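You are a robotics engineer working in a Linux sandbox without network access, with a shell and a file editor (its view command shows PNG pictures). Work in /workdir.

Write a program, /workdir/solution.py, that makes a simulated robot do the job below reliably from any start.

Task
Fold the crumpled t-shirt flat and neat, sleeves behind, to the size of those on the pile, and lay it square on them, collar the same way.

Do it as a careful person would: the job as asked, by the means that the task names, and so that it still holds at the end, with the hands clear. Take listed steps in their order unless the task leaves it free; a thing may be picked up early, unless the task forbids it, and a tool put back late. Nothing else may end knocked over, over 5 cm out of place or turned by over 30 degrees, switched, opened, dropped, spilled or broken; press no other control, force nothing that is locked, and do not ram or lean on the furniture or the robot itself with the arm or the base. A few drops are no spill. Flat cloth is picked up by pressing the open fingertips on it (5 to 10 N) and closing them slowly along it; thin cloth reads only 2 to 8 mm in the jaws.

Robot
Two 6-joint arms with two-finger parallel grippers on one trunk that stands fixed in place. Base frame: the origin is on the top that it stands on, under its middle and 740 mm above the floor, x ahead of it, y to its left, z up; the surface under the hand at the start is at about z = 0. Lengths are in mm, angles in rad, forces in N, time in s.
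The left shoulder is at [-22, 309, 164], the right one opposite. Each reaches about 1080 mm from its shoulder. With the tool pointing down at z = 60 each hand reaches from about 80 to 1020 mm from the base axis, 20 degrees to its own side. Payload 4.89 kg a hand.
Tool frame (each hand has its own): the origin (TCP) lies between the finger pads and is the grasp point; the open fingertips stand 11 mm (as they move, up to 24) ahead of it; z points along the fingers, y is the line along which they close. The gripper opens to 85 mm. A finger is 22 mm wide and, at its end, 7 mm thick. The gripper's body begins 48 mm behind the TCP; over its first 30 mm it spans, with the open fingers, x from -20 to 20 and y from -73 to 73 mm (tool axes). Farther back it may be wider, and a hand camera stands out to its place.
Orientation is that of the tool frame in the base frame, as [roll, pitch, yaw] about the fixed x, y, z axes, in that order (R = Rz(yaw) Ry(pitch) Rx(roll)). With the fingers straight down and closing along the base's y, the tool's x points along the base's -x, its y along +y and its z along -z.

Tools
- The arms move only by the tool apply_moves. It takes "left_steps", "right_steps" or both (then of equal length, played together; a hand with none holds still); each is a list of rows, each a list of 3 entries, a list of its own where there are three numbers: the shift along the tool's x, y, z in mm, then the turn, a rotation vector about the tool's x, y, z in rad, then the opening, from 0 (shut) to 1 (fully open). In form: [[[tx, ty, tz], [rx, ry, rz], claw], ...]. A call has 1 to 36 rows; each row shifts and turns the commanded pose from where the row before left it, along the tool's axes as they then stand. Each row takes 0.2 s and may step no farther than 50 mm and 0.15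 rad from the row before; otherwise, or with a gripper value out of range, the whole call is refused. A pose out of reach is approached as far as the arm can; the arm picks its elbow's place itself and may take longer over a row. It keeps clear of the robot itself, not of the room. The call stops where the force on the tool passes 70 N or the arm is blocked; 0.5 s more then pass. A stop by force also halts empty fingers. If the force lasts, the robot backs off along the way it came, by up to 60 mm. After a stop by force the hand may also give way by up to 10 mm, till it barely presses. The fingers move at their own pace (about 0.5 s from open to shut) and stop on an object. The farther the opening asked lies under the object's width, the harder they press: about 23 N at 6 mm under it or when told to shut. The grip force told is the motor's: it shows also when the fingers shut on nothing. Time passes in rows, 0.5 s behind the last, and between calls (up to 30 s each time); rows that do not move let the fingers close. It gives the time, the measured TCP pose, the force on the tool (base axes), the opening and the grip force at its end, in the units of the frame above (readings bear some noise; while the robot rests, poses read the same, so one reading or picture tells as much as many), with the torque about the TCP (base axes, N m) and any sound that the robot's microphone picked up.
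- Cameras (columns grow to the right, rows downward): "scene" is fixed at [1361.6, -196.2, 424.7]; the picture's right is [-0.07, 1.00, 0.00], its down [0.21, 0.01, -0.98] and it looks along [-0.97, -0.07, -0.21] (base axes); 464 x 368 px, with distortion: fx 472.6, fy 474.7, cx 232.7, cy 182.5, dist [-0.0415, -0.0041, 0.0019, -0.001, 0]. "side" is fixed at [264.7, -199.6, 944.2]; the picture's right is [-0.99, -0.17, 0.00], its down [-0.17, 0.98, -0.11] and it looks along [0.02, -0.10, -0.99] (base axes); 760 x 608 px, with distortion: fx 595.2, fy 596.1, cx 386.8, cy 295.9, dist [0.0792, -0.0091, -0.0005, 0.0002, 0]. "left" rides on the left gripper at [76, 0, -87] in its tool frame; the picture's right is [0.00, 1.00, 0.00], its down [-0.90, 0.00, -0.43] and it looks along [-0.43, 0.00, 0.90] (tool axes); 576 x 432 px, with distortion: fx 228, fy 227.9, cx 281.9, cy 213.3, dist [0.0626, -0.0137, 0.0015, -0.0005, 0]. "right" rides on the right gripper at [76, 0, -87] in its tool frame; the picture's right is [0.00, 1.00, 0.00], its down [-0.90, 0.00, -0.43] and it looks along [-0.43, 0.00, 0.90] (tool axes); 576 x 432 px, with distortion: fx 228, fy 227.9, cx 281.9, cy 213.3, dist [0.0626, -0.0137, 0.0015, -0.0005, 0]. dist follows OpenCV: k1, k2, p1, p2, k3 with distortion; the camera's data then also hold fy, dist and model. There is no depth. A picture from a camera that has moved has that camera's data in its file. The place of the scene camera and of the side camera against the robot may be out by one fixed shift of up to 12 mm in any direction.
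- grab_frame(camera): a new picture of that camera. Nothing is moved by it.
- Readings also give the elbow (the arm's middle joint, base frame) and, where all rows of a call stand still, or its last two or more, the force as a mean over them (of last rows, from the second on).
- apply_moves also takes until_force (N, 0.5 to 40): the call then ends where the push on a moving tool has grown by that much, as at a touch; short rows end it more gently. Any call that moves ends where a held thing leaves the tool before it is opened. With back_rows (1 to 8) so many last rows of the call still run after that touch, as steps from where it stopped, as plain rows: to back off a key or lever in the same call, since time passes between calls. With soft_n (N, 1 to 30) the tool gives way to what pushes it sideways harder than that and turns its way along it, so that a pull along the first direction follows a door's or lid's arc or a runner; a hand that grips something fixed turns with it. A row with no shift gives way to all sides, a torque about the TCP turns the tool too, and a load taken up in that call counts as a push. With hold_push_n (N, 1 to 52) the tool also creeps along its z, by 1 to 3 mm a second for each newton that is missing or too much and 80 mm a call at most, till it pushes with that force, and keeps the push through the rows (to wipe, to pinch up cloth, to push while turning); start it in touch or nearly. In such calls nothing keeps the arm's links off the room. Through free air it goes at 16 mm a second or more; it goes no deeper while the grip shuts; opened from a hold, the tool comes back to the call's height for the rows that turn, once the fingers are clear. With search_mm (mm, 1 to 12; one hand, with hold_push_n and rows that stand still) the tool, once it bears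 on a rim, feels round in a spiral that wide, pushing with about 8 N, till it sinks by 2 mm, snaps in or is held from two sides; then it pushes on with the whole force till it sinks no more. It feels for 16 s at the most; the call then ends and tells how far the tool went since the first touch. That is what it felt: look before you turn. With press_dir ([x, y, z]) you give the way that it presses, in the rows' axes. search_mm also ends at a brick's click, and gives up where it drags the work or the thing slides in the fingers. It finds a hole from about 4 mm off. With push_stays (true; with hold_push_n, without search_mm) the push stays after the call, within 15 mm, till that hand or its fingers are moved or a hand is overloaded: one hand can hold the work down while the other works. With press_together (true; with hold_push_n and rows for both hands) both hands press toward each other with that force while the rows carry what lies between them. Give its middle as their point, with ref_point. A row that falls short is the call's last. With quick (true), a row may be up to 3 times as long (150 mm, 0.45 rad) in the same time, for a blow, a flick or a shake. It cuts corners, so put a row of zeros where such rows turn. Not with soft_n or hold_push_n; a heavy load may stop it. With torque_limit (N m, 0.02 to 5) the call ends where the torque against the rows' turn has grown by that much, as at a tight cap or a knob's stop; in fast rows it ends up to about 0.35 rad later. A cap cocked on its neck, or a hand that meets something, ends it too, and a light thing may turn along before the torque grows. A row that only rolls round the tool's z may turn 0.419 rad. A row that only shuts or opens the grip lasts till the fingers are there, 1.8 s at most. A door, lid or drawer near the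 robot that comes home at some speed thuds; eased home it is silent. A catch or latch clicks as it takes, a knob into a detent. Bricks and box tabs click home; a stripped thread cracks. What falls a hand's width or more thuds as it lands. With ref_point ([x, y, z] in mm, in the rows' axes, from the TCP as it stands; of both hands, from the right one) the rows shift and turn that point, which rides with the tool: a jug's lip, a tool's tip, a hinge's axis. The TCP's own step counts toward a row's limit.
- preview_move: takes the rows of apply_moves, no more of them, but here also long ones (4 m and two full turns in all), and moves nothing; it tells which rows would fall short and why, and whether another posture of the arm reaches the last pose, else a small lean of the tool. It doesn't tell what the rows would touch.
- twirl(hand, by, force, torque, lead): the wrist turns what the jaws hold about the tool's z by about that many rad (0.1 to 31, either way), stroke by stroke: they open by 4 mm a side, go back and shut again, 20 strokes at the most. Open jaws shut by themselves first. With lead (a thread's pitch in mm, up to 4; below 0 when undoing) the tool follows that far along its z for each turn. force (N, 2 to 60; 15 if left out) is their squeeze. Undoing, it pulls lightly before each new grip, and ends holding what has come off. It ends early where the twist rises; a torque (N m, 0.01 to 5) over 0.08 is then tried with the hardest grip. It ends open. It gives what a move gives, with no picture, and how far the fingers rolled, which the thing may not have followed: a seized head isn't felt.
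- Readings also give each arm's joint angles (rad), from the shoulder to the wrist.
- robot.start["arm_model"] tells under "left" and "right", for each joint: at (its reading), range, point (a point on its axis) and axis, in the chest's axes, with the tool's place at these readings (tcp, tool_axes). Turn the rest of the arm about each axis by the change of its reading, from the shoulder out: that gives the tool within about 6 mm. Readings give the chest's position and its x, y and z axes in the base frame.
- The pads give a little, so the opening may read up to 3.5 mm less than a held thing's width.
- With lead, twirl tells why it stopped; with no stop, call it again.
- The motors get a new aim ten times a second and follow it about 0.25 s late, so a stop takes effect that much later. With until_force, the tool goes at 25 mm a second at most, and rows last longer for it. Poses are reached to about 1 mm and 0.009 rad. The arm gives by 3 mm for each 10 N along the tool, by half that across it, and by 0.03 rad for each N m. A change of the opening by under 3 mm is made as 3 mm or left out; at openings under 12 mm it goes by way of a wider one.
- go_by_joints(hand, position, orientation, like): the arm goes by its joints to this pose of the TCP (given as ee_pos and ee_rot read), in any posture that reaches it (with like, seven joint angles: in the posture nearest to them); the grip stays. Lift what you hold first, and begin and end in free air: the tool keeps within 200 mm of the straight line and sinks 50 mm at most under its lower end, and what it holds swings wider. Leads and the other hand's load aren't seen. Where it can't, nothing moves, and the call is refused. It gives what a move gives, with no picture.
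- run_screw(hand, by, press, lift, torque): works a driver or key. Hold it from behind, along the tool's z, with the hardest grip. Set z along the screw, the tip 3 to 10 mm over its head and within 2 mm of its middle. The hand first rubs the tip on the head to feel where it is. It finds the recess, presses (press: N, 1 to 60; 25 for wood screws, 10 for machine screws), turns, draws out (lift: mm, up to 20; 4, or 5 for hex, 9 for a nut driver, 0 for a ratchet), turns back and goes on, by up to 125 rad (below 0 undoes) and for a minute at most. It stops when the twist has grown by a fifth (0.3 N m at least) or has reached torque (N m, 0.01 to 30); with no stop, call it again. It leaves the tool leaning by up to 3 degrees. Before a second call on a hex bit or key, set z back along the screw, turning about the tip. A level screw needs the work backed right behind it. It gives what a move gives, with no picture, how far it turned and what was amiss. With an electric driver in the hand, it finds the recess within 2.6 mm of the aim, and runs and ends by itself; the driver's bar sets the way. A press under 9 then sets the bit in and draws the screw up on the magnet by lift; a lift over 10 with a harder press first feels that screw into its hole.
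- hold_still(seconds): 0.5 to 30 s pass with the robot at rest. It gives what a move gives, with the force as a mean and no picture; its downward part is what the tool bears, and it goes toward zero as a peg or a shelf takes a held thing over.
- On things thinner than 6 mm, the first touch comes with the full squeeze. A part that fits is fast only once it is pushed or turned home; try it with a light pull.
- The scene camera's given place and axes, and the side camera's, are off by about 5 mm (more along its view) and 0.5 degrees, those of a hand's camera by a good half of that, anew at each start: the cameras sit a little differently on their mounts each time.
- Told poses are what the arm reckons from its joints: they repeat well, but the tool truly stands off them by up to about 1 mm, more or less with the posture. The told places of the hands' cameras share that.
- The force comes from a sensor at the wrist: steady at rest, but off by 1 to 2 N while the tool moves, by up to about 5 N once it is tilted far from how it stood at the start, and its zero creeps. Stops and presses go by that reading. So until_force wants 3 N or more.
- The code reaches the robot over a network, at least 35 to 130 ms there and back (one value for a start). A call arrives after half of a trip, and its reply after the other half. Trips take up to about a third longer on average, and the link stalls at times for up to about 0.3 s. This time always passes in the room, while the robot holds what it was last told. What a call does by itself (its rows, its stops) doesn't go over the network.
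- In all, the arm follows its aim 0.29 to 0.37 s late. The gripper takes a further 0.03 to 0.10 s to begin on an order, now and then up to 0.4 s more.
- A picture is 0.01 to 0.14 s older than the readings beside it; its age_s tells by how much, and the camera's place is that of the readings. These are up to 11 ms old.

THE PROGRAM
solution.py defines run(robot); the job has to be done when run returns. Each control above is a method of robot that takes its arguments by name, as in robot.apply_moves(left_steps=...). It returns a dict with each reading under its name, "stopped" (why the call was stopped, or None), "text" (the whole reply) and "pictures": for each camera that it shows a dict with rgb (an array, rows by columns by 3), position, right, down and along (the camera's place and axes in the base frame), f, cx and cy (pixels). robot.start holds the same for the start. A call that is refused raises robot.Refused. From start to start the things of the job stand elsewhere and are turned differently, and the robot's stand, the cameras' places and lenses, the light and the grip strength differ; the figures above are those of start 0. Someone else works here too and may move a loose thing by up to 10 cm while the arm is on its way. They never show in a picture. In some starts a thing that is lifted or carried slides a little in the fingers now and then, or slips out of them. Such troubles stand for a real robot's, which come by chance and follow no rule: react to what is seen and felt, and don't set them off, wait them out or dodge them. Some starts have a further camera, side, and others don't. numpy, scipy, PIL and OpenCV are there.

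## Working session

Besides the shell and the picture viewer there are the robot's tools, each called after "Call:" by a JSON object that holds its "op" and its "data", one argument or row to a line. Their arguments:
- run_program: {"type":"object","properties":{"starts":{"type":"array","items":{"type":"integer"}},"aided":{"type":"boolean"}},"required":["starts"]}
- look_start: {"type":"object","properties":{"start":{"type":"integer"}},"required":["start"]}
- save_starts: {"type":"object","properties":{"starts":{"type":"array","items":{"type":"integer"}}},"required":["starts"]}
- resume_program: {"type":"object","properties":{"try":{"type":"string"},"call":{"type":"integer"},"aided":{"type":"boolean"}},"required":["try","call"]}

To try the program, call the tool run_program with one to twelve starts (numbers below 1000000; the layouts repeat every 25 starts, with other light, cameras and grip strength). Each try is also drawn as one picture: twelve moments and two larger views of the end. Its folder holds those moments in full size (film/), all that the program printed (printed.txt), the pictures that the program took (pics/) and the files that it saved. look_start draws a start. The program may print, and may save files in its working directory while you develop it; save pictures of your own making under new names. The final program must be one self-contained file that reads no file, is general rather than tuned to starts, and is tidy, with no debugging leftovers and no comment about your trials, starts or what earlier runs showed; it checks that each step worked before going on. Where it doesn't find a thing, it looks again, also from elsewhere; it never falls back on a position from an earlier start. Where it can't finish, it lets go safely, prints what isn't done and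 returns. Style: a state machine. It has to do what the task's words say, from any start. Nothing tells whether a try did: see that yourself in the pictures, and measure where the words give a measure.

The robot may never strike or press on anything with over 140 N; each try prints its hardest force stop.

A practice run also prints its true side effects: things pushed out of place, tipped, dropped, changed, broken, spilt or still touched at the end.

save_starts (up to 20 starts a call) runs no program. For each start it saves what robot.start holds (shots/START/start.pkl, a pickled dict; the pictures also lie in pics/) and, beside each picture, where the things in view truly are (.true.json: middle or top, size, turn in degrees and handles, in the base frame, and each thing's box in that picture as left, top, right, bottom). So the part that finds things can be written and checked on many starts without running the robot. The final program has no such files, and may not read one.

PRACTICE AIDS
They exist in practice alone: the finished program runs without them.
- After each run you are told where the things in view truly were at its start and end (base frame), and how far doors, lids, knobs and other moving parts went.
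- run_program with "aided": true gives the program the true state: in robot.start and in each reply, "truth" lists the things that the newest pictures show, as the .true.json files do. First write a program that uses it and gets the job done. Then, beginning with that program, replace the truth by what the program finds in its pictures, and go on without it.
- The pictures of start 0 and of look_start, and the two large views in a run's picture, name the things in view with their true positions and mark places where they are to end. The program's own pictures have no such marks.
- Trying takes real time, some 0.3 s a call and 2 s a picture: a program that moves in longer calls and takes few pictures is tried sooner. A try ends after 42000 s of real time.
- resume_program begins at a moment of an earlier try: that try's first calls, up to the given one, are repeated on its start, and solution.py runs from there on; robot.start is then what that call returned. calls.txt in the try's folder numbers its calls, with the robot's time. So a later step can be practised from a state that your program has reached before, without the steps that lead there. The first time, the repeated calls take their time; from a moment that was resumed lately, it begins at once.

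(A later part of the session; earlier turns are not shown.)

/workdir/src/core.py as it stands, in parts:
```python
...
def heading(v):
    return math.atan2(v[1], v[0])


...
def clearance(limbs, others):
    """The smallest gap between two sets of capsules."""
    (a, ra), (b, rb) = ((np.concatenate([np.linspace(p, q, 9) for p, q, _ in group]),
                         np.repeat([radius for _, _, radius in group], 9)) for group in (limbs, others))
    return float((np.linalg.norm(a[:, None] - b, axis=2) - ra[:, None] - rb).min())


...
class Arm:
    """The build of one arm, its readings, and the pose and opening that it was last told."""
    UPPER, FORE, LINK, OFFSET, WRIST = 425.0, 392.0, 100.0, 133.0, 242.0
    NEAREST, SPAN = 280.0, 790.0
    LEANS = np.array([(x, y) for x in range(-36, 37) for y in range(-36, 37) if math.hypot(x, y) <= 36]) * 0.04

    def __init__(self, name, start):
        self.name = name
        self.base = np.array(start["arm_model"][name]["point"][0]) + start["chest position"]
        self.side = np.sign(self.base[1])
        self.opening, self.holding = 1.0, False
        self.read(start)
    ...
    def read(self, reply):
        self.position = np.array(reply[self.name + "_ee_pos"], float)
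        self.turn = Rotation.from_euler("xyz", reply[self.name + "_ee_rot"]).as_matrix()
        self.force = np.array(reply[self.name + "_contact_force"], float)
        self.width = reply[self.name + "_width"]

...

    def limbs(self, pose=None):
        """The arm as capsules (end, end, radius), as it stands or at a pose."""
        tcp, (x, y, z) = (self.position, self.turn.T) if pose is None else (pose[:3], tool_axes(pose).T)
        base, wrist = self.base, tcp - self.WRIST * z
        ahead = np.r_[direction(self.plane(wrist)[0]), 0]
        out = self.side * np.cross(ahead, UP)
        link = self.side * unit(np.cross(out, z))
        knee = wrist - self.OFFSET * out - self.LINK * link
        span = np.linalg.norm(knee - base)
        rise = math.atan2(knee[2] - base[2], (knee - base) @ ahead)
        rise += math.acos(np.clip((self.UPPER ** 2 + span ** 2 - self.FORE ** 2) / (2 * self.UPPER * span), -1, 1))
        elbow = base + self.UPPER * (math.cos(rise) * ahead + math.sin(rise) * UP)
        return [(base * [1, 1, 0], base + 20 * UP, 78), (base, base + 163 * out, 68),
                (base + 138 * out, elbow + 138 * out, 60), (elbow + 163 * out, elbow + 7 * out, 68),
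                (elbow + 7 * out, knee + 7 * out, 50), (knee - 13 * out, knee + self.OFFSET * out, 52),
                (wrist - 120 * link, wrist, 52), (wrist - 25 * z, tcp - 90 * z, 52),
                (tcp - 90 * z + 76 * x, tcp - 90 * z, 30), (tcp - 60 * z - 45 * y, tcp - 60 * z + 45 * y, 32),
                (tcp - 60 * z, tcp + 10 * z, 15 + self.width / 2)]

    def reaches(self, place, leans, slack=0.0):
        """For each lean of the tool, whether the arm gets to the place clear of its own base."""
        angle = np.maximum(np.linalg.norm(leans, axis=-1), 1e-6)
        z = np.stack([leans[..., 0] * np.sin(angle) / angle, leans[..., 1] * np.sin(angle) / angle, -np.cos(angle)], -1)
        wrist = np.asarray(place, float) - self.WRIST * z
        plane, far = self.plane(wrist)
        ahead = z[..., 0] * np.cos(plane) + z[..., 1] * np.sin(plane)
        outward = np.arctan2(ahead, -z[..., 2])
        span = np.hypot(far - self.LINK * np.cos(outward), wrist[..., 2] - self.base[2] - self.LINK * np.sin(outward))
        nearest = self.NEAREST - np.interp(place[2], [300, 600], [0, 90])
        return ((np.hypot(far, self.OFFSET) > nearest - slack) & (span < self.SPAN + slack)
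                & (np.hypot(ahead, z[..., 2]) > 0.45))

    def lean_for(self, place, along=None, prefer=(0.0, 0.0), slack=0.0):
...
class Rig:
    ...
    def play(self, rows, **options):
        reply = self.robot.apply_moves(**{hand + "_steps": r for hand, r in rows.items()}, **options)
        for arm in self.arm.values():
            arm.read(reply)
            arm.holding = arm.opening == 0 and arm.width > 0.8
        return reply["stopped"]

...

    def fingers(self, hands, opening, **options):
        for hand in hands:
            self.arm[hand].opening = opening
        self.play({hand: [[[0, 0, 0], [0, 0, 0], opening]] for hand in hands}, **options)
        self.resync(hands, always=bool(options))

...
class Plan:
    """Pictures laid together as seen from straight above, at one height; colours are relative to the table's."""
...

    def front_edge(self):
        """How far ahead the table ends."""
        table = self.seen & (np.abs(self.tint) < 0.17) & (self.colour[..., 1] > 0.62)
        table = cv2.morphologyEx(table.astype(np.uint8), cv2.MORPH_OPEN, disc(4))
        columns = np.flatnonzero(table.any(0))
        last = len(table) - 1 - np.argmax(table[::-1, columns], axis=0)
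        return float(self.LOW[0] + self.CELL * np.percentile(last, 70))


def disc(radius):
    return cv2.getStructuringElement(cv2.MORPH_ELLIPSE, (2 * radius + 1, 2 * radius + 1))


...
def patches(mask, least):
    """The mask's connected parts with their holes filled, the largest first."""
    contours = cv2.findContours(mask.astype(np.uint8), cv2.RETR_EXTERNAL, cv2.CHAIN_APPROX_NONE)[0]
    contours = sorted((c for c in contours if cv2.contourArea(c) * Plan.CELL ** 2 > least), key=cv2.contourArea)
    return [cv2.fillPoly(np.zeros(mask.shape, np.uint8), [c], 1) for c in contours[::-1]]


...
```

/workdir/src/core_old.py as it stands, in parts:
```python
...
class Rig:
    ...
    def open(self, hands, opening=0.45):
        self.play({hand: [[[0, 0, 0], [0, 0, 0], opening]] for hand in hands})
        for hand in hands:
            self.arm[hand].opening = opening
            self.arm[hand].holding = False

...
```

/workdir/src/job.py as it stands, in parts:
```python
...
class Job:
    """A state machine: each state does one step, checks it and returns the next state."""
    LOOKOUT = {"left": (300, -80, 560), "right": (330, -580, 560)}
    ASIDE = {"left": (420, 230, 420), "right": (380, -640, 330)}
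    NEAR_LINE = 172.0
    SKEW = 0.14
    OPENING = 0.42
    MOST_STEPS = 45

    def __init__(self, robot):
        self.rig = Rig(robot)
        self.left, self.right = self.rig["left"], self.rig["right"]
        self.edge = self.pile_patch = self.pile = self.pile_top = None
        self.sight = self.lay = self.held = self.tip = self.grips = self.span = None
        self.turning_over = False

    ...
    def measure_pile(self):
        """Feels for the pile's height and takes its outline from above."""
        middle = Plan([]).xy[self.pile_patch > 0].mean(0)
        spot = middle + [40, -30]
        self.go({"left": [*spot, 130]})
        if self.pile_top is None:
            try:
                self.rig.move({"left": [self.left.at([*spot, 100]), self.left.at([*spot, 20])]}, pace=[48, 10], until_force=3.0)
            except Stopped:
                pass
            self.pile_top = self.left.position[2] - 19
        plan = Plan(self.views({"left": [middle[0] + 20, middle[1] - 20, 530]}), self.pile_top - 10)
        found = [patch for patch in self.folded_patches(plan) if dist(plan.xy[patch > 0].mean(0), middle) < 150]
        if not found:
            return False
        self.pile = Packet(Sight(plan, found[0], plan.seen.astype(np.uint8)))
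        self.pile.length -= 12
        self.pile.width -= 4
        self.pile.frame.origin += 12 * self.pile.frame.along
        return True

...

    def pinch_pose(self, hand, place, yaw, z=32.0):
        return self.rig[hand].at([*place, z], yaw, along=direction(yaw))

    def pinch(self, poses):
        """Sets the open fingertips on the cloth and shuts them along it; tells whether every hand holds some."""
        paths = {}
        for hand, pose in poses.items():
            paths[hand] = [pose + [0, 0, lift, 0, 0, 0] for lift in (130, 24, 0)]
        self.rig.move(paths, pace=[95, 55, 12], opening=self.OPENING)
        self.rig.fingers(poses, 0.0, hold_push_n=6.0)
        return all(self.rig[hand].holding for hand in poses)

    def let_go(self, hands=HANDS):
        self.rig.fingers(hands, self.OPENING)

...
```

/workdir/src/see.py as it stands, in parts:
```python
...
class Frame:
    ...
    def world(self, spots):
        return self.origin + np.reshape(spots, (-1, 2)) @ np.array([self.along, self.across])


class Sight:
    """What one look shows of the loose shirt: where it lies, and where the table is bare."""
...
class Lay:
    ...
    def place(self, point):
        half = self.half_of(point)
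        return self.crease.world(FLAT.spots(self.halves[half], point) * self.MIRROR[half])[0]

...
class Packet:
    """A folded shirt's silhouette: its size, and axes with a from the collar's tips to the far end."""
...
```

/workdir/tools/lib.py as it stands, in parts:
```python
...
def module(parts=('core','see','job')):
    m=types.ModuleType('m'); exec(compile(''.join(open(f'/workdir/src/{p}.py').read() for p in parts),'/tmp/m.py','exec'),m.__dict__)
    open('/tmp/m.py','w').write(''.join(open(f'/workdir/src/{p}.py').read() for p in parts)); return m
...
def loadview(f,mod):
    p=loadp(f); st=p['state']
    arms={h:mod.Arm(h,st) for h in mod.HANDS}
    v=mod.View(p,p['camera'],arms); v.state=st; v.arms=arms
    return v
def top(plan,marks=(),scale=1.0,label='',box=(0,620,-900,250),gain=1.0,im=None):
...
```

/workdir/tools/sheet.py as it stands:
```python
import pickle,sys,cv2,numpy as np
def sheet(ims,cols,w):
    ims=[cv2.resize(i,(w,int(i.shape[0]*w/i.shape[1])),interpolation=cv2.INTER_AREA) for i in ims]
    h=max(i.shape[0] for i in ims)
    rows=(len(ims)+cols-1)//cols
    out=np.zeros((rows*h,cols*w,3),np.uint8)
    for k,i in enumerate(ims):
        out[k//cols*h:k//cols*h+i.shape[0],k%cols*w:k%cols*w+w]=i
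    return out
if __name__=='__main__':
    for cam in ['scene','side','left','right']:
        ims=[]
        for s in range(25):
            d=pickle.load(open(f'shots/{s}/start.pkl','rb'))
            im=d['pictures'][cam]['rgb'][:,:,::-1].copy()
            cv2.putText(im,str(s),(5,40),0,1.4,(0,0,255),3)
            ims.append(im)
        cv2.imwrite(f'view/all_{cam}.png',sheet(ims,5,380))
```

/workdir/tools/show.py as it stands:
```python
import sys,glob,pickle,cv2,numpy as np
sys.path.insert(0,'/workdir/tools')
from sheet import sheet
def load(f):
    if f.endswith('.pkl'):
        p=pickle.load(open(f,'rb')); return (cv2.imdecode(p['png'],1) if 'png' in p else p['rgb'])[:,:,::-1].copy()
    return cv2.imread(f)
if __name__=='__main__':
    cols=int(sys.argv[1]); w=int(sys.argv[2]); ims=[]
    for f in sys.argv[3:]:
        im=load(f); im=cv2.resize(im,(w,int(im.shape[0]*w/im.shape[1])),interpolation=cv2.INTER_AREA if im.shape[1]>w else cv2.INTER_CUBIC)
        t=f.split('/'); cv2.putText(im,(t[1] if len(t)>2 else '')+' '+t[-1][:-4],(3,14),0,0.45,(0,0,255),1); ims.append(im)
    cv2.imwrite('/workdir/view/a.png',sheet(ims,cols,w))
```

View /workdir/view/a.png

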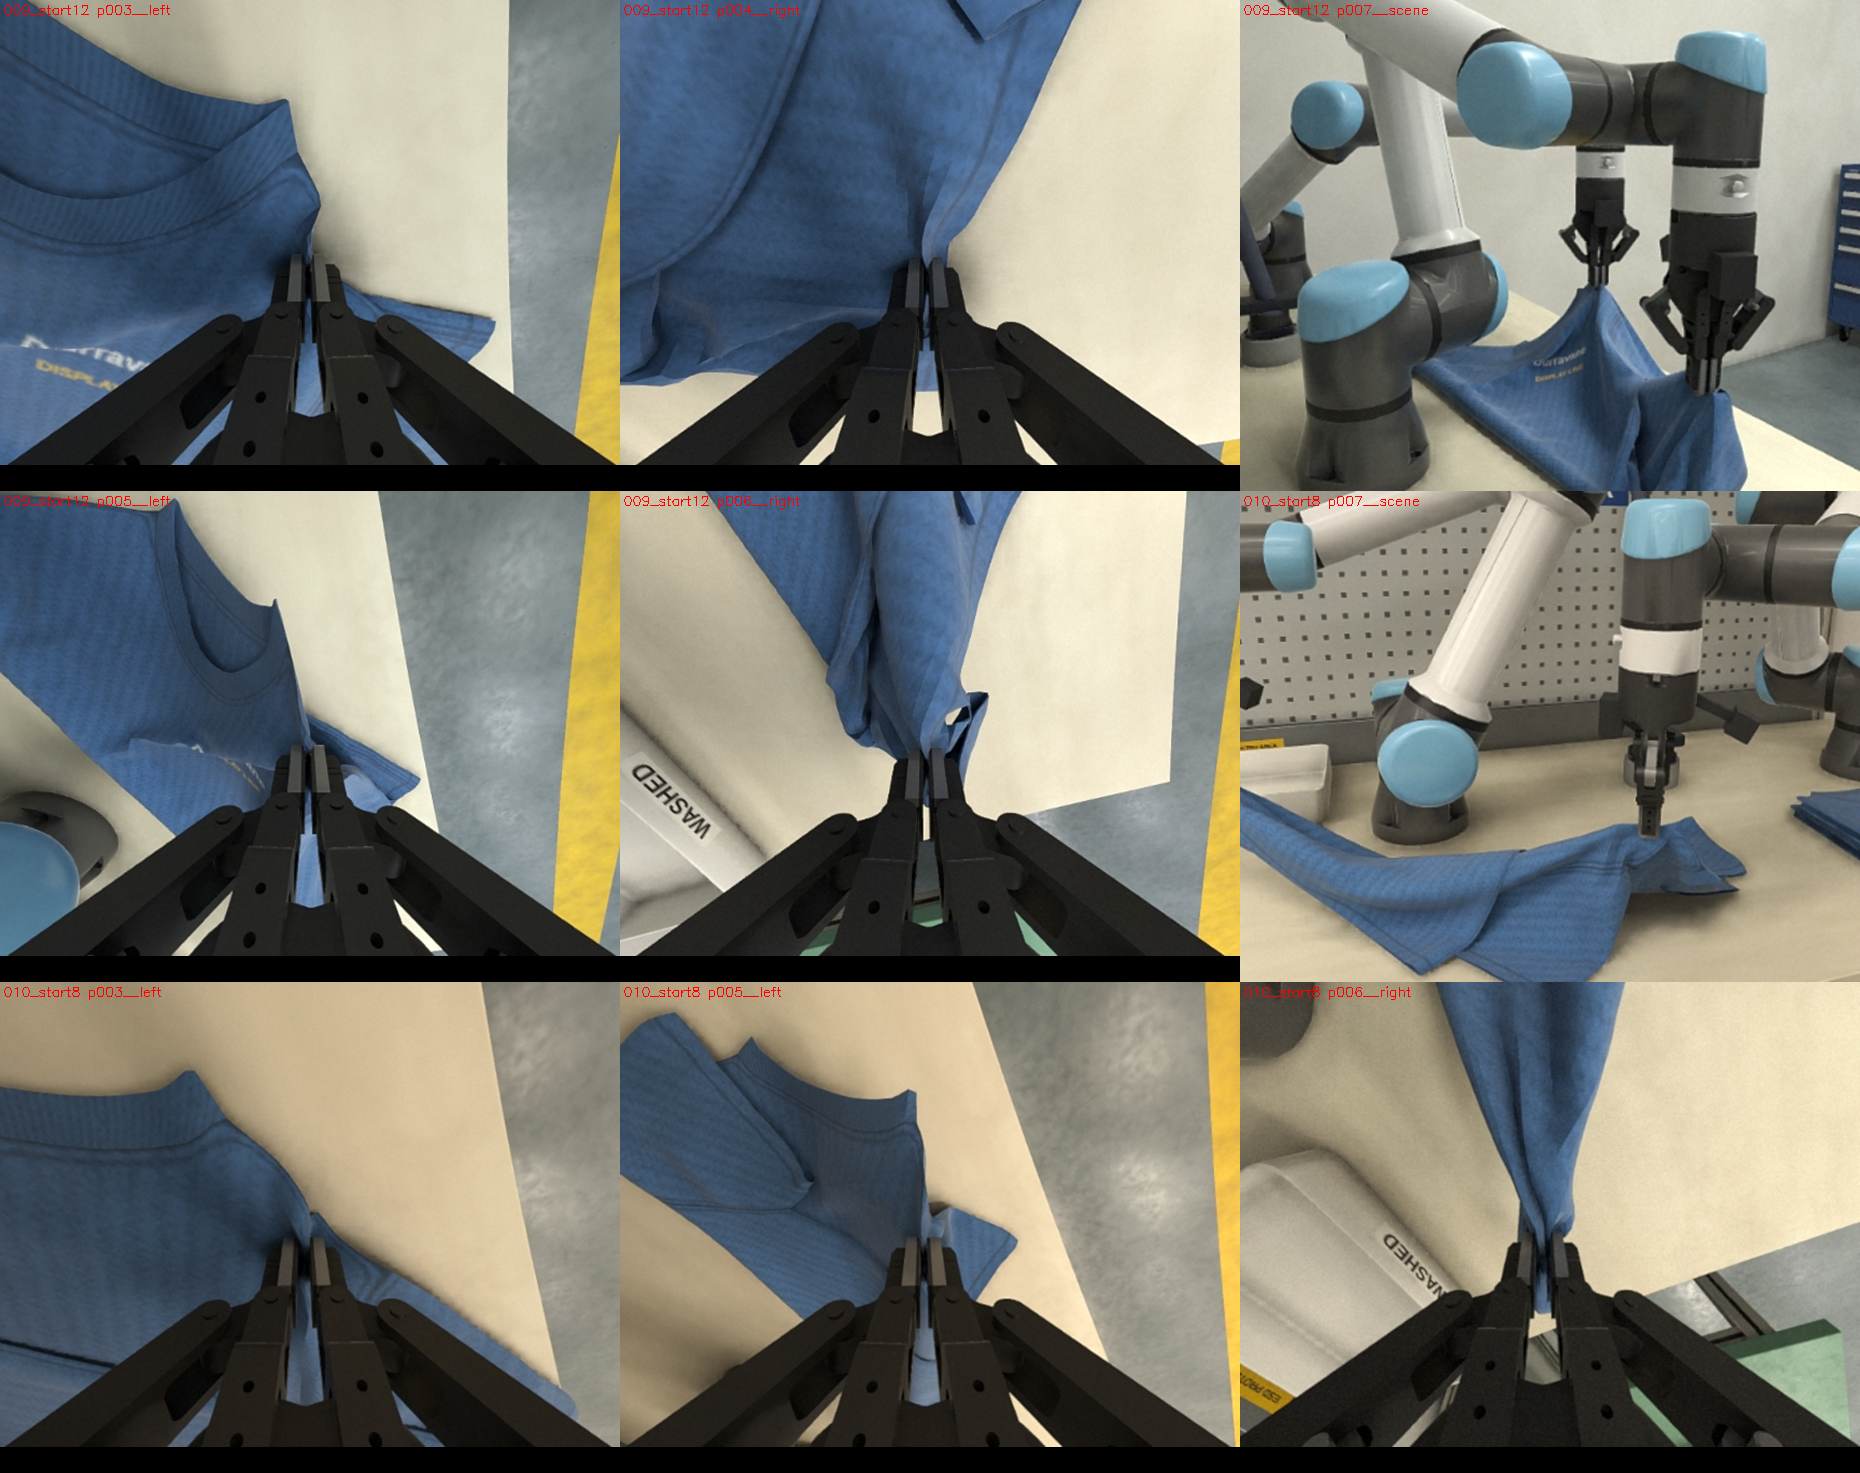

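```bash
cd /workdir; f(){ sed -E 's/\[ *[0-9]+\] //' runs/008_start$1/log.txt | grep -v "text: hardest" | sed -n "/^#$2 /,/^#$3 /p" | cut -c1-190; echo; }; f 5 35 46; f 6 53 58; f 8 46 52; f 10 46 53; f 3 8 12; f 11 19 27; python3 tools/show.py 3 600 runs/008_start6/v0{6,7}.jpg runs/008_start8/v0{5,6}.jpg runs/008_start10/v0{5,6}.jpg runs/008_start0/p003*.pkl runs/008_start9/p003*.pkl runs/008_start9/p007*.pkl
```

```text
#35 t=83.8 take_tail n=1 push L[492 -36 28] w1.7 F[-0.4 -0.2 5.7] R[399 -759 129] w2.0 F[-0.2 0.0 -0.9] 
-- spread at call 35
#36 t=87.2 spread n=9  L[622 30 567] w0.0 F[0.9 -0.9 0.0] R[621 -631 570] w2.0 F[0.5 -0.2 -1.0] 
#37 t=89.0 spread n=1  L[623 54 567] w0.0 F[1.1 -1.2 0.0] R[620 -654 571] w2.0 F[-0.6 -0.6 -1.8] 
#38 t=90.9 spread n=1  L[622 78 567] w0.0 F[0.9 -1.0 0.2] R[620 -678 571] w2.0 F[-0.6 0.0 -1.5] 
#39 t=91.9 spread n=1  L[622 100 568] w0.0 F[0.8 -1.3 0.2] R[619 -700 572] w2.0 F[-0.1 0.2 -0.9] 
#40 t=96.3 spread n=18  L[172 60 34] w0.0 F[0.3 -0.2 -0.4] R[170 -735 36] w2.0 F[0.8 0.2 -0.2] 
#41 t=97.4 spread n=1  L[171 60 34] w36.0 F[0.2 -0.1 -0.2] R[171 -735 36] w36.0 F[0.5 0.1 -0.1] 
-- survey at call 41
#42 t=100.0 survey n=9  L[299 -79 557] w36.0 F[-0.2 -0.5 -0.1] R[326 -580 559] w36.0 F[0.1 -0.2 0.0] 
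#43 pic 9 left survey ([[591, -698, -704], [688, -751, -739], [567, -747, -731], [624, -877, -739], [557, -572, -736]], 0.18)
#44 pic 10 right survey ([[591, -698, -704], [688, -751, -739], [567, -747, -731], [624, -877, -739], [557, -572, -736]], 0.18)
#45 t=102.6 survey n=3  L[200 1 557] w36.0 F[0.2 -0.1 0.3] R[247 -779 558] w36.0 F[-0.6 -0.6 0.1] 
#46 pic 11 left survey ([[591, -698, -704], [688, -751, -739], [567, -747, -731], [624, -877, -739], [557, -572, -736]], 0.18)

#53 t=105.0 take_side n=1 push L[445 -223 26] w5.3 F[-0.2 0.0 6.2] R[208 -649 29] w8.3 F[-0.4 1.7 6.4] 
-- spread at call 53
#54 t=107.8 spread n=10  L[625 -53 569] w3.2 F[1.3 -4.4 -3.1] R[624 -606 569] w8.0 F[0.4 4.2 -1.4] 
#55 t=112.2 spread n=18  L[175 -87 37] w3.2 F[0.8 -2.0 -0.4] R[173 -633 37] w8.0 F[1.4 2.9 1.1] 
#56 t=113.3 spread n=1  L[172 -85 35] w36.0 F[1.0 0.0 -0.8] R[172 -634 36] w36.0 F[0.7 0.0 0.0] 
-- survey at call 56
#57 t=116.3 survey n=11  L[300 -80 557] w36.0 F[0.5 0.9 -1.1] R[329 -580 559] w36.0 F[0.1 0.7 -0.8] 
#58 pic 17 left survey ([[215, -735, 15], [369, -695, 14], [563, -198, -79], [352, -224, 5], [275, -70, 2]], 0.61)

#46 t=92.3 take_side n=1 push L[443 -210 27] w3.6 F[-1.1 0.6 6.0] R[200 -684 27] w3.6 F[-0.2 1.7 5.8] 
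-- spread at call 46
#47 t=95.1 spread n=10  L[620 -52 568] w3.1 F[0.3 -1.1 -1.2] R[620 -607 569] w3.1 F[-0.5 0.5 -0.7] 
#48 t=96.0 spread n=1  L[619 -29 568] w3.1 F[-0.4 -3.7 -1.3] R[621 -630 569] w3.1 F[0.7 3.8 -0.5] 
#49 t=100.3 spread n=18  L[172 -73 34] w3.1 F[0.5 -1.5 -0.5] R[172 -669 36] w3.1 F[1.3 2.6 0.2] 
#50 t=101.6 spread n=1  L[172 -72 34] w36.4 F[-0.1 -0.2 -0.5] R[172 -670 36] w35.3 F[0.5 0.4 -0.2] 
-- survey at call 50
#51 t=104.5 survey n=11  L[298 -79 557] w36.4 F[0.5 -0.1 -1.2] R[329 -579 559] w35.3 F[0.2 0.2 -0.3] 
#52 pic 15 left survey ([[204, -700, 3], [315, -322, 21], [569, -199, -21], [360, -193, 6], [279, -35, 2]], 0.43)

#46 t=89.3 take_side n=1 push L[420 -321 26] w1.8 F[-1.2 -1.0 5.5] R[297 -717 28] w2.1 F[-0.8 1.1 5.3] 
-- spread at call 46
#47 t=92.8 spread n=10  L[629 -55 566] w1.8 F[1.0 -1.1 -0.8] R[628 -608 568] w2.1 F[0.6 0.6 -0.8] 
#48 t=94.5 spread n=1  L[629 -30 566] w1.8 F[1.3 -1.6 -0.5] R[628 -630 569] w2.1 F[0.4 0.1 -0.9] 
#49 t=95.3 spread n=1  L[629 -26 566] w1.8 F[0.6 -1.3 -1.3] R[628 -634 569] w2.1 F[0.3 0.8 -0.9] 
#50 t=100.6 spread n=19  L[172 -66 34] w1.8 F[0.0 0.3 -0.3] R[173 -670 35] w2.1 F[0.2 0.3 0.6] 
#51 t=101.7 spread n=1  L[172 -66 34] w35.7 F[-0.2 0.4 0.1] R[173 -670 35] w36.0 F[-0.3 -0.1 -0.4] 
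-- survey at call 51
#52 t=104.6 survey n=11  L[300 -80 557] w35.7 F[-0.8 -0.3 -0.1] R[329 -580 558] w36.0 F[-0.1 -0.4 -1.1] 
#53 pic 15 left survey ([[527, -628, 2], [254, -685, 2], [355, -188, 10], [550, -181, -112], [324, -63, 2]], 0.65)

#8 t=12.9 survey n=4  L[300 -80 560] w85.1 F[0.5 0.3 0.2] R[330 -580 559] w85.1 F[-0.1 0.2 0.3] 
#9 pic 4 left survey ([[324, -125, 36], [216, -68, 38], [223, -164, 35], [362, -158, 43], [214, -266, 35]], 0.29)
#10 pic 5 right survey ([[324, -125, 36], [216, -68, 38], [223, -164, 35], [362, -158, 43], [214, -266, 35]], 0.29)
   1 t=12.9 survey>draw_out
-- draw_out at call 10
#11 t=16.2 draw_out n=7  L[361 79 489] w85.1 F[-0.1 0.1 -0.2] R[288 -324 428] w85.1 F[0.0 0.4 0.4] STOP stopped in row 6 (right hand): the arm was blocked; the commanded pose is now the meas
     text: the right forearm leant on something, up to 187 N | hardest press of base, trunk or arm so far: 43 N
-- recover at call 11
#12 t=17.6 recover n=1  L[361 78 489] w36.1 F[-0.1 0.2 -0.2] R[288 -324 428] w36.1 F[-0.2 0.4 0.1] 

#19 t=46.2 take_tail n=1 push L[315 -220 28] w7.5 F[-1.0 1.1 6.8] R[400 -761 128] w4.9 F[-0.2 0.5 0.0] 
-- spread at call 19
#20 t=48.9 spread n=10  L[625 9 568] w4.3 F[-0.3 -1.2 -0.3] R[623 -608 569] w4.9 F[0.2 1.5 -0.7] 
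#21 t=50.0 spread n=1  L[624 32 568] w4.3 F[-0.4 -2.0 -0.7] R[624 -634 569] w4.3 F[0.6 2.8 -1.1] 
#22 t=51.0 spread n=1  L[625 46 567] w4.3 F[-0.3 0.3 -1.6] R[624 -647 569] w0.0 F[0.3 0.4 -0.3] STOP stopped in row 1 (right hand): the held thing left the tool; the commanded pose is now th
-- recover at call 22
#23 t=52.1 recover n=1  L[625 46 567] w4.3 F[-0.4 -0.4 -1.2] R[624 -647 569] w36.0 F[0.0 0.4 -0.1] 
#24 t=54.2 recover n=6  L[625 46 567] w4.3 F[-0.6 0.0 -1.1] R[381 -640 329] w36.0 F[-0.1 0.3 0.0] 
#25 t=58.9 recover n=20  L[379 -331 130] w4.3 F[0.1 -0.1 -0.2] R[381 -641 330] w36.0 F[0.3 0.1 -0.2] 
#26 t=60.0 recover n=1  L[380 -330 130] w35.1 F[-0.3 -0.1 0.3] R[381 -641 330] w36.0 F[0.1 0.3 0.2] 
-- survey at call 26
#27 t=63.0 survey n=11  L[300 -80 561] w35.1 F[-0.2 -0.2 0.4] R[330 -580 559] w36.0 F[0.8 -0.6 -0.3] 
```

View /workdir/view/a.png

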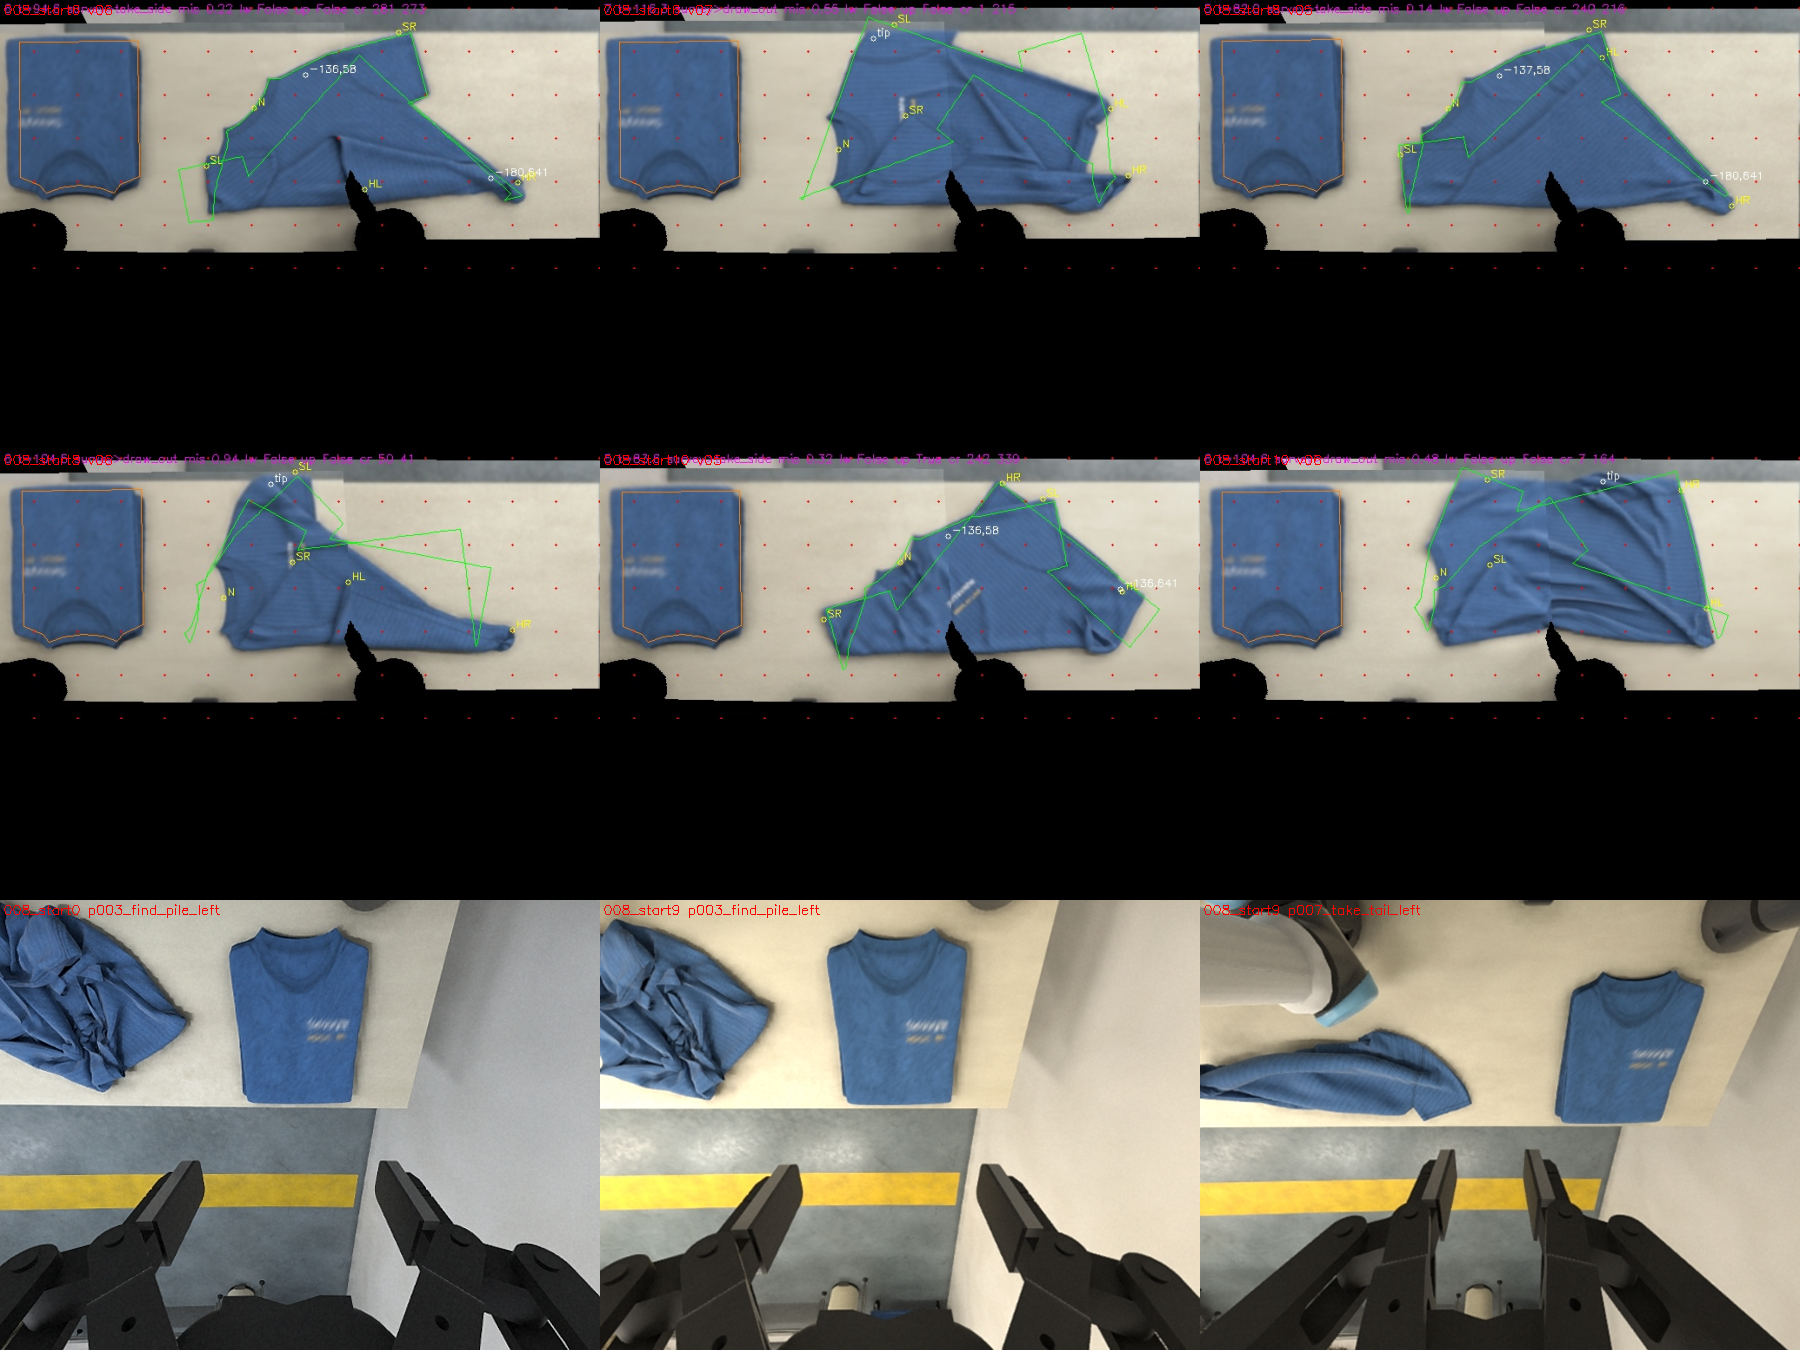

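```bash
cd /workdir; cat > tools/t11.py <<'E'
import sys; sys.path.insert(0,'tools')
from lib import *
m=module(); d=pickle.load(open('shots/3/start.pkl','rb'))
R=m.Arm('right',d); L=m.Arm('left',d)
for p in ([288,-324,428,0,0,0],[330,-580,560,0,0,0]):
    print([ (a.round().tolist(),b.round().tolist()) for a,b,r in R.limbs(np.array(p,float))[2:5]])
print(np.round(L.limbs(np.array([361,79,489,0,0,0.]))[5][0]), m.clearance(L.limbs(np.array([361,79,489,0,0,0.])),R.limbs(np.array([288,-324,428,0,0,0.]))))
print(d['pictures'].keys(),[ (k,np.round(v['position'])) for k,v in d['pictures'].items()])
import json
print([t for t in json.load(open('shots/0/pics/000_side.true.json'))['things'] if 'folded' in str(t)])
E
python3 tools/t11.py; python3 tools/show.py 2 700 runs/008_start3/film.png shots/3/pics/000_scene.png
```

```text
[([83.0, -284.0, 164.0], [-162.0, -242.0, 509.0]), ([-158.0, -218.0, 509.0], [-184.0, -371.0, 509.0]), ([-184.0, -371.0, 509.0], [168.0, -431.0, 670.0])]
[([174.0, -342.0, 164.0], [100.0, -234.0, 568.0]), ([121.0, -220.0, 568.0], [-8.0, -308.0, 568.0]), ([-8.0, -308.0, 568.0], [170.0, -568.0, 802.0])]
[352. 256. 731.] 263.1375857341984
dict_keys(['scene', 'right', 'left', 'side']) [('scene', array([1138., -394.,  321.])), ('right', array([ 438., -600.,  408.])), ('left', array([483., -23., 405.])), ('side', array([  95., -200.,  979.]))]
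[{'name': 'folded blue t-shirt', 'centre': [347.0, 294.0, 29.0], 'size': [286.0, 372.0, 20.0], 'yaw': 91.0, 'tilt': 0, 'foot_top_z': [20.0, 39.0], 'box': [166, 585, 342, 612]}]
```

View /workdir/runs/008_start3/film.png

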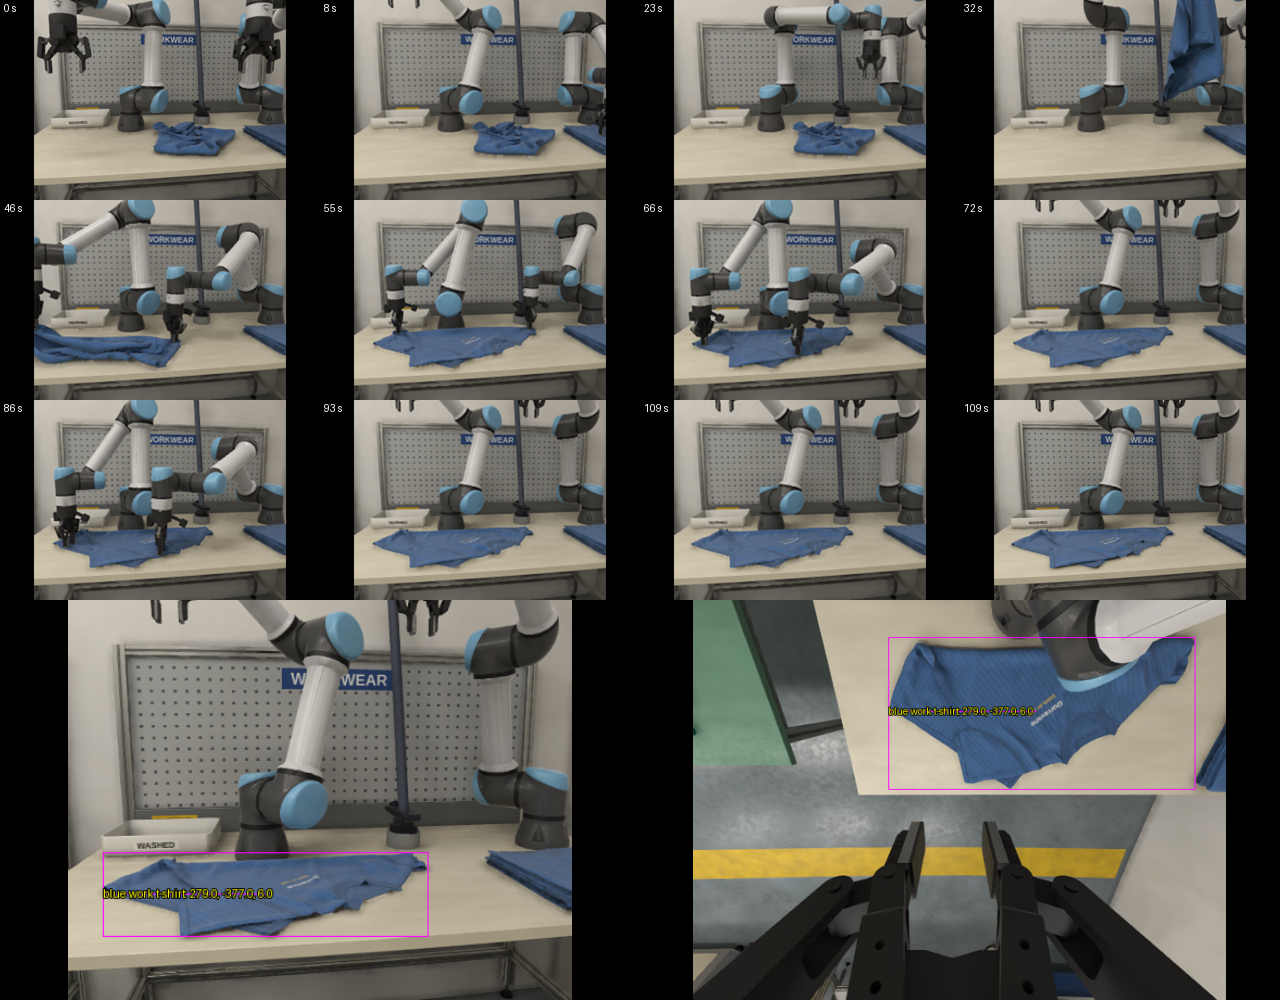

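```bash
cd /workdir; python3 - <<'E'
s=open('src/core.py').read()
s=s.replace('''        span = np.hypot(far - self.LINK * np.cos(outward), wrist[..., 2] - self.base[2] - self.LINK * np.sin(outward))
        nearest = self.NEAREST - np.interp(place[2], [300, 600], [0, 90])
        return ((np.hypot(far, self.OFFSET) > nearest - slack) & (span < self.SPAN + slack)
                & (np.hypot(ahead, z[..., 2]) > 0.45))
''','''        knee = far - self.LINK * np.cos(outward), wrist[..., 2] - self.base[2] - self.LINK * np.sin(outward)
        elbow = self.base[0] + self.UPPER * np.cos(self.rise(*knee)) * np.cos(plane)
        nearest = self.NEAREST - np.interp(place[2], [300, 600], [0, 90])
        return ((np.hypot(far, self.OFFSET) > nearest - slack) & (np.hypot(*knee) < self.SPAN + slack)
                & (elbow > self.BACK - slack) & (np.hypot(ahead, z[..., 2]) > 0.45))
''')
s=s.replace('''        span = np.linalg.norm(knee - base)
        rise = math.atan2(knee[2] - base[2], (knee - base) @ ahead)
        rise += math.acos(np.clip((self.UPPER ** 2 + span ** 2 - self.FORE ** 2) / (2 * self.UPPER * span), -1, 1))
''','''        rise = self.rise((knee - base) @ ahead, knee[2] - base[2])
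''')
s=s.replace('''    def limbs(self, pose=None):''','''    def rise(self, far, high):
        """The upper arm's slope that brings the forearm's end so far out and up."""
        span = np.hypot(far, high)
        bend = (self.UPPER ** 2 + span ** 2 - self.FORE ** 2) / (2 * self.UPPER * span)
        return np.arctan2(high, far) + np.arccos(np.clip(bend, -1, 1))

    def limbs(self, pose=None):''')
s=s.replace("NEAREST, SPAN = 280.0, 790.0","NEAREST, SPAN, BACK = 280.0, 790.0, -125.0")
s=s.replace('''    def fingers(self, hands, opening, **options):
        for hand in hands:
            self.arm[hand].opening = opening
        self.play({hand: [[[0, 0, 0], [0, 0, 0], opening]] for hand in hands}, **options)
''','''    def fingers(self, hands, openings, **options):
        for hand in hands:
            self.arm[hand].opening = openings[-1]
        self.play({hand: [[[0, 0, 0], [0, 0, 0], float(opening)] for opening in openings] for hand in hands}, **options)
''')
a=s.index('    def front_edge'); b=s.index('def disc(')
s=s[:a]+'''    def front_edge(self):
        """How far ahead the table ends: where the share of table-coloured ground falls most."""
        table = self.seen & (np.abs(self.tint) < 0.17) & (self.colour[..., 1] > 0.62)
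        share = table.sum(1) / np.maximum((self.seen & (self.blue == 0)).sum(1), 100)
        fall = np.convolve(share, [-1] * 4 + [1] * 4, "same") * (self.xy[:, 0, 0] > 300)
        return float(self.xy[np.argmax(fall), 0, 0] - self.CELL / 2)


'''+s[b:]
open('src/core.py','w').write(s)
s=open('src/job.py').read()
s=s.replace("self.rig.fingers(poses, 0.0, hold_push_n=6.0)","self.rig.fingers(poses, self.OPENING * np.minimum(np.arange(8, -1, -1) / 5, 1), hold_push_n=self.PRESS)")
s=s.replace("self.rig.fingers(hands, self.OPENING)","self.rig.fingers(hands, [self.OPENING])")
s=s.replace("    OPENING = 0.42\n","    OPENING, PRESS = 0.42, 7.0\n").replace("self.left.position[2] - 19","self.left.position[2] - 11").replace("yaw, z=32.0","yaw, z=30.0")
open('src/job.py','w').write(s)
E
cat > tools/t12.py <<'E'
import sys; sys.path.insert(0,'tools')
from lib import *
m=module()
for s in (0,1,2,3,4,5,6,8,9,10,11,12):
    f=sorted(glob.glob(f'runs/008_start{s}/p00[123]*'))
    d=pickle.load(open(f'shots/{s}/start.pkl','rb'))
    V=[loadview(x,m) for x in f]
    out=[m.Plan(V[:2],0.).front_edge()]
    for z in (39,29):
        plan=m.Plan(V[2:],z); patch=max([p for p in m.patches(plan.blue&(plan.xy[...,1]>80)&(plan.xy[...,0]<580),60000)],key=np.sum)
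        p=m.Packet(m.Sight(plan,patch,plan.seen.astype('u1'))); out.append((z,p.frame.world([p.length/2,0]).round().tolist(),round(np.degrees(m.heading(p.frame.along)),1),round(p.width),round(p.length),plan.xy[patch>0].min(0).tolist(),plan.xy[patch>0].max(0).tolist()))
    print(s,out)
    if s==0:
        plan=m.Plan(V[2:],39); cv2.imwrite('view/a.png',top(plan,[],3.5,box=(100,620,80,500)))
E
python3 tools/t12.py
```

```text
0 [553.0, (39, [[343.0, 289.0]], np.float64(-0.0), 270, 351, [170.0, 152.0], [520.0, 426.0]), (29, [[344.0, 290.0]], np.float64(-0.2), 275, 357, [168.0, 150.0], [524.0, 428.0])]
1 [545.0, (39, [[336.0, 291.0]], np.float64(-0.1), 268, 349, [164.0, 154.0], [512.0, 426.0]), (29, [[337.0, 291.0]], np.float64(-0.1), 273, 355, [162.0, 152.0], [516.0, 430.0])]
2 [551.0, (39, [[347.0, 295.0]], np.float64(0.2), 265, 346, [176.0, 158.0], [522.0, 428.0]), (29, [[348.0, 295.0]], np.float64(0.3), 270, 352, [174.0, 156.0], [526.0, 432.0])]
3 [547.0, (39, [[339.0, 291.0]], np.float64(0.4), 268, 350, [166.0, 154.0], [514.0, 428.0]), (29, [[340.0, 292.0]], np.float64(0.4), 273, 356, [164.0, 150.0], [518.0, 430.0])]
4 [551.0, (39, [[343.0, 292.0]], np.float64(0.6), 269, 351, [170.0, 154.0], [520.0, 428.0]), (29, [[344.0, 292.0]], np.float64(0.5), 273, 357, [168.0, 150.0], [524.0, 430.0])]
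5 [547.0, (39, [[341.0, 296.0]], np.float64(0.3), 267, 349, [170.0, 158.0], [516.0, 430.0]), (29, [[342.0, 296.0]], np.float64(0.4), 271, 354, [166.0, 156.0], [520.0, 432.0])]
6 [549.0, (39, [[341.0, 296.0]], np.float64(0.5), 268, 349, [168.0, 158.0], [516.0, 432.0]), (29, [[342.0, 296.0]], np.float64(0.5), 272, 355, [166.0, 156.0], [520.0, 434.0])]
8 [551.0, (39, [[344.0, 289.0]], np.float64(0.7), 269, 351, [170.0, 150.0], [520.0, 426.0]), (29, [[345.0, 289.0]], np.float64(0.7), 274, 357, [168.0, 148.0], [524.0, 428.0])]
9 [547.0, (39, [[337.0, 241.0]], np.float64(0.6), 270, 352, [162.0, 102.0], [514.0, 378.0]), (29, [[338.0, 241.0]], np.float64(0.6), 275, 358, [160.0, 100.0], [518.0, 380.0])]
10 [551.0, (39, [[342.0, 291.0]], np.float64(0.4), 266, 348, [170.0, 154.0], [518.0, 426.0]), (29, [[343.0, 291.0]], np.float64(0.5), 271, 353, [168.0, 152.0], [522.0, 428.0])]
11 [553.0, (39, [[343.0, 294.0]], np.float64(0.2), 267, 349, [172.0, 158.0], [518.0, 428.0]), (29, [[344.0, 294.0]], np.float64(0.4), 271, 354, [170.0, 154.0], [522.0, 432.0])]
12 [549.0, (39, [[341.0, 297.0]], np.float64(0.3), 269, 350, [168.0, 158.0], [518.0, 432.0]), (29, [[342.0, 297.0]], np.float64(0.4), 273, 356, [166.0, 156.0], [520.0, 436.0])]
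```

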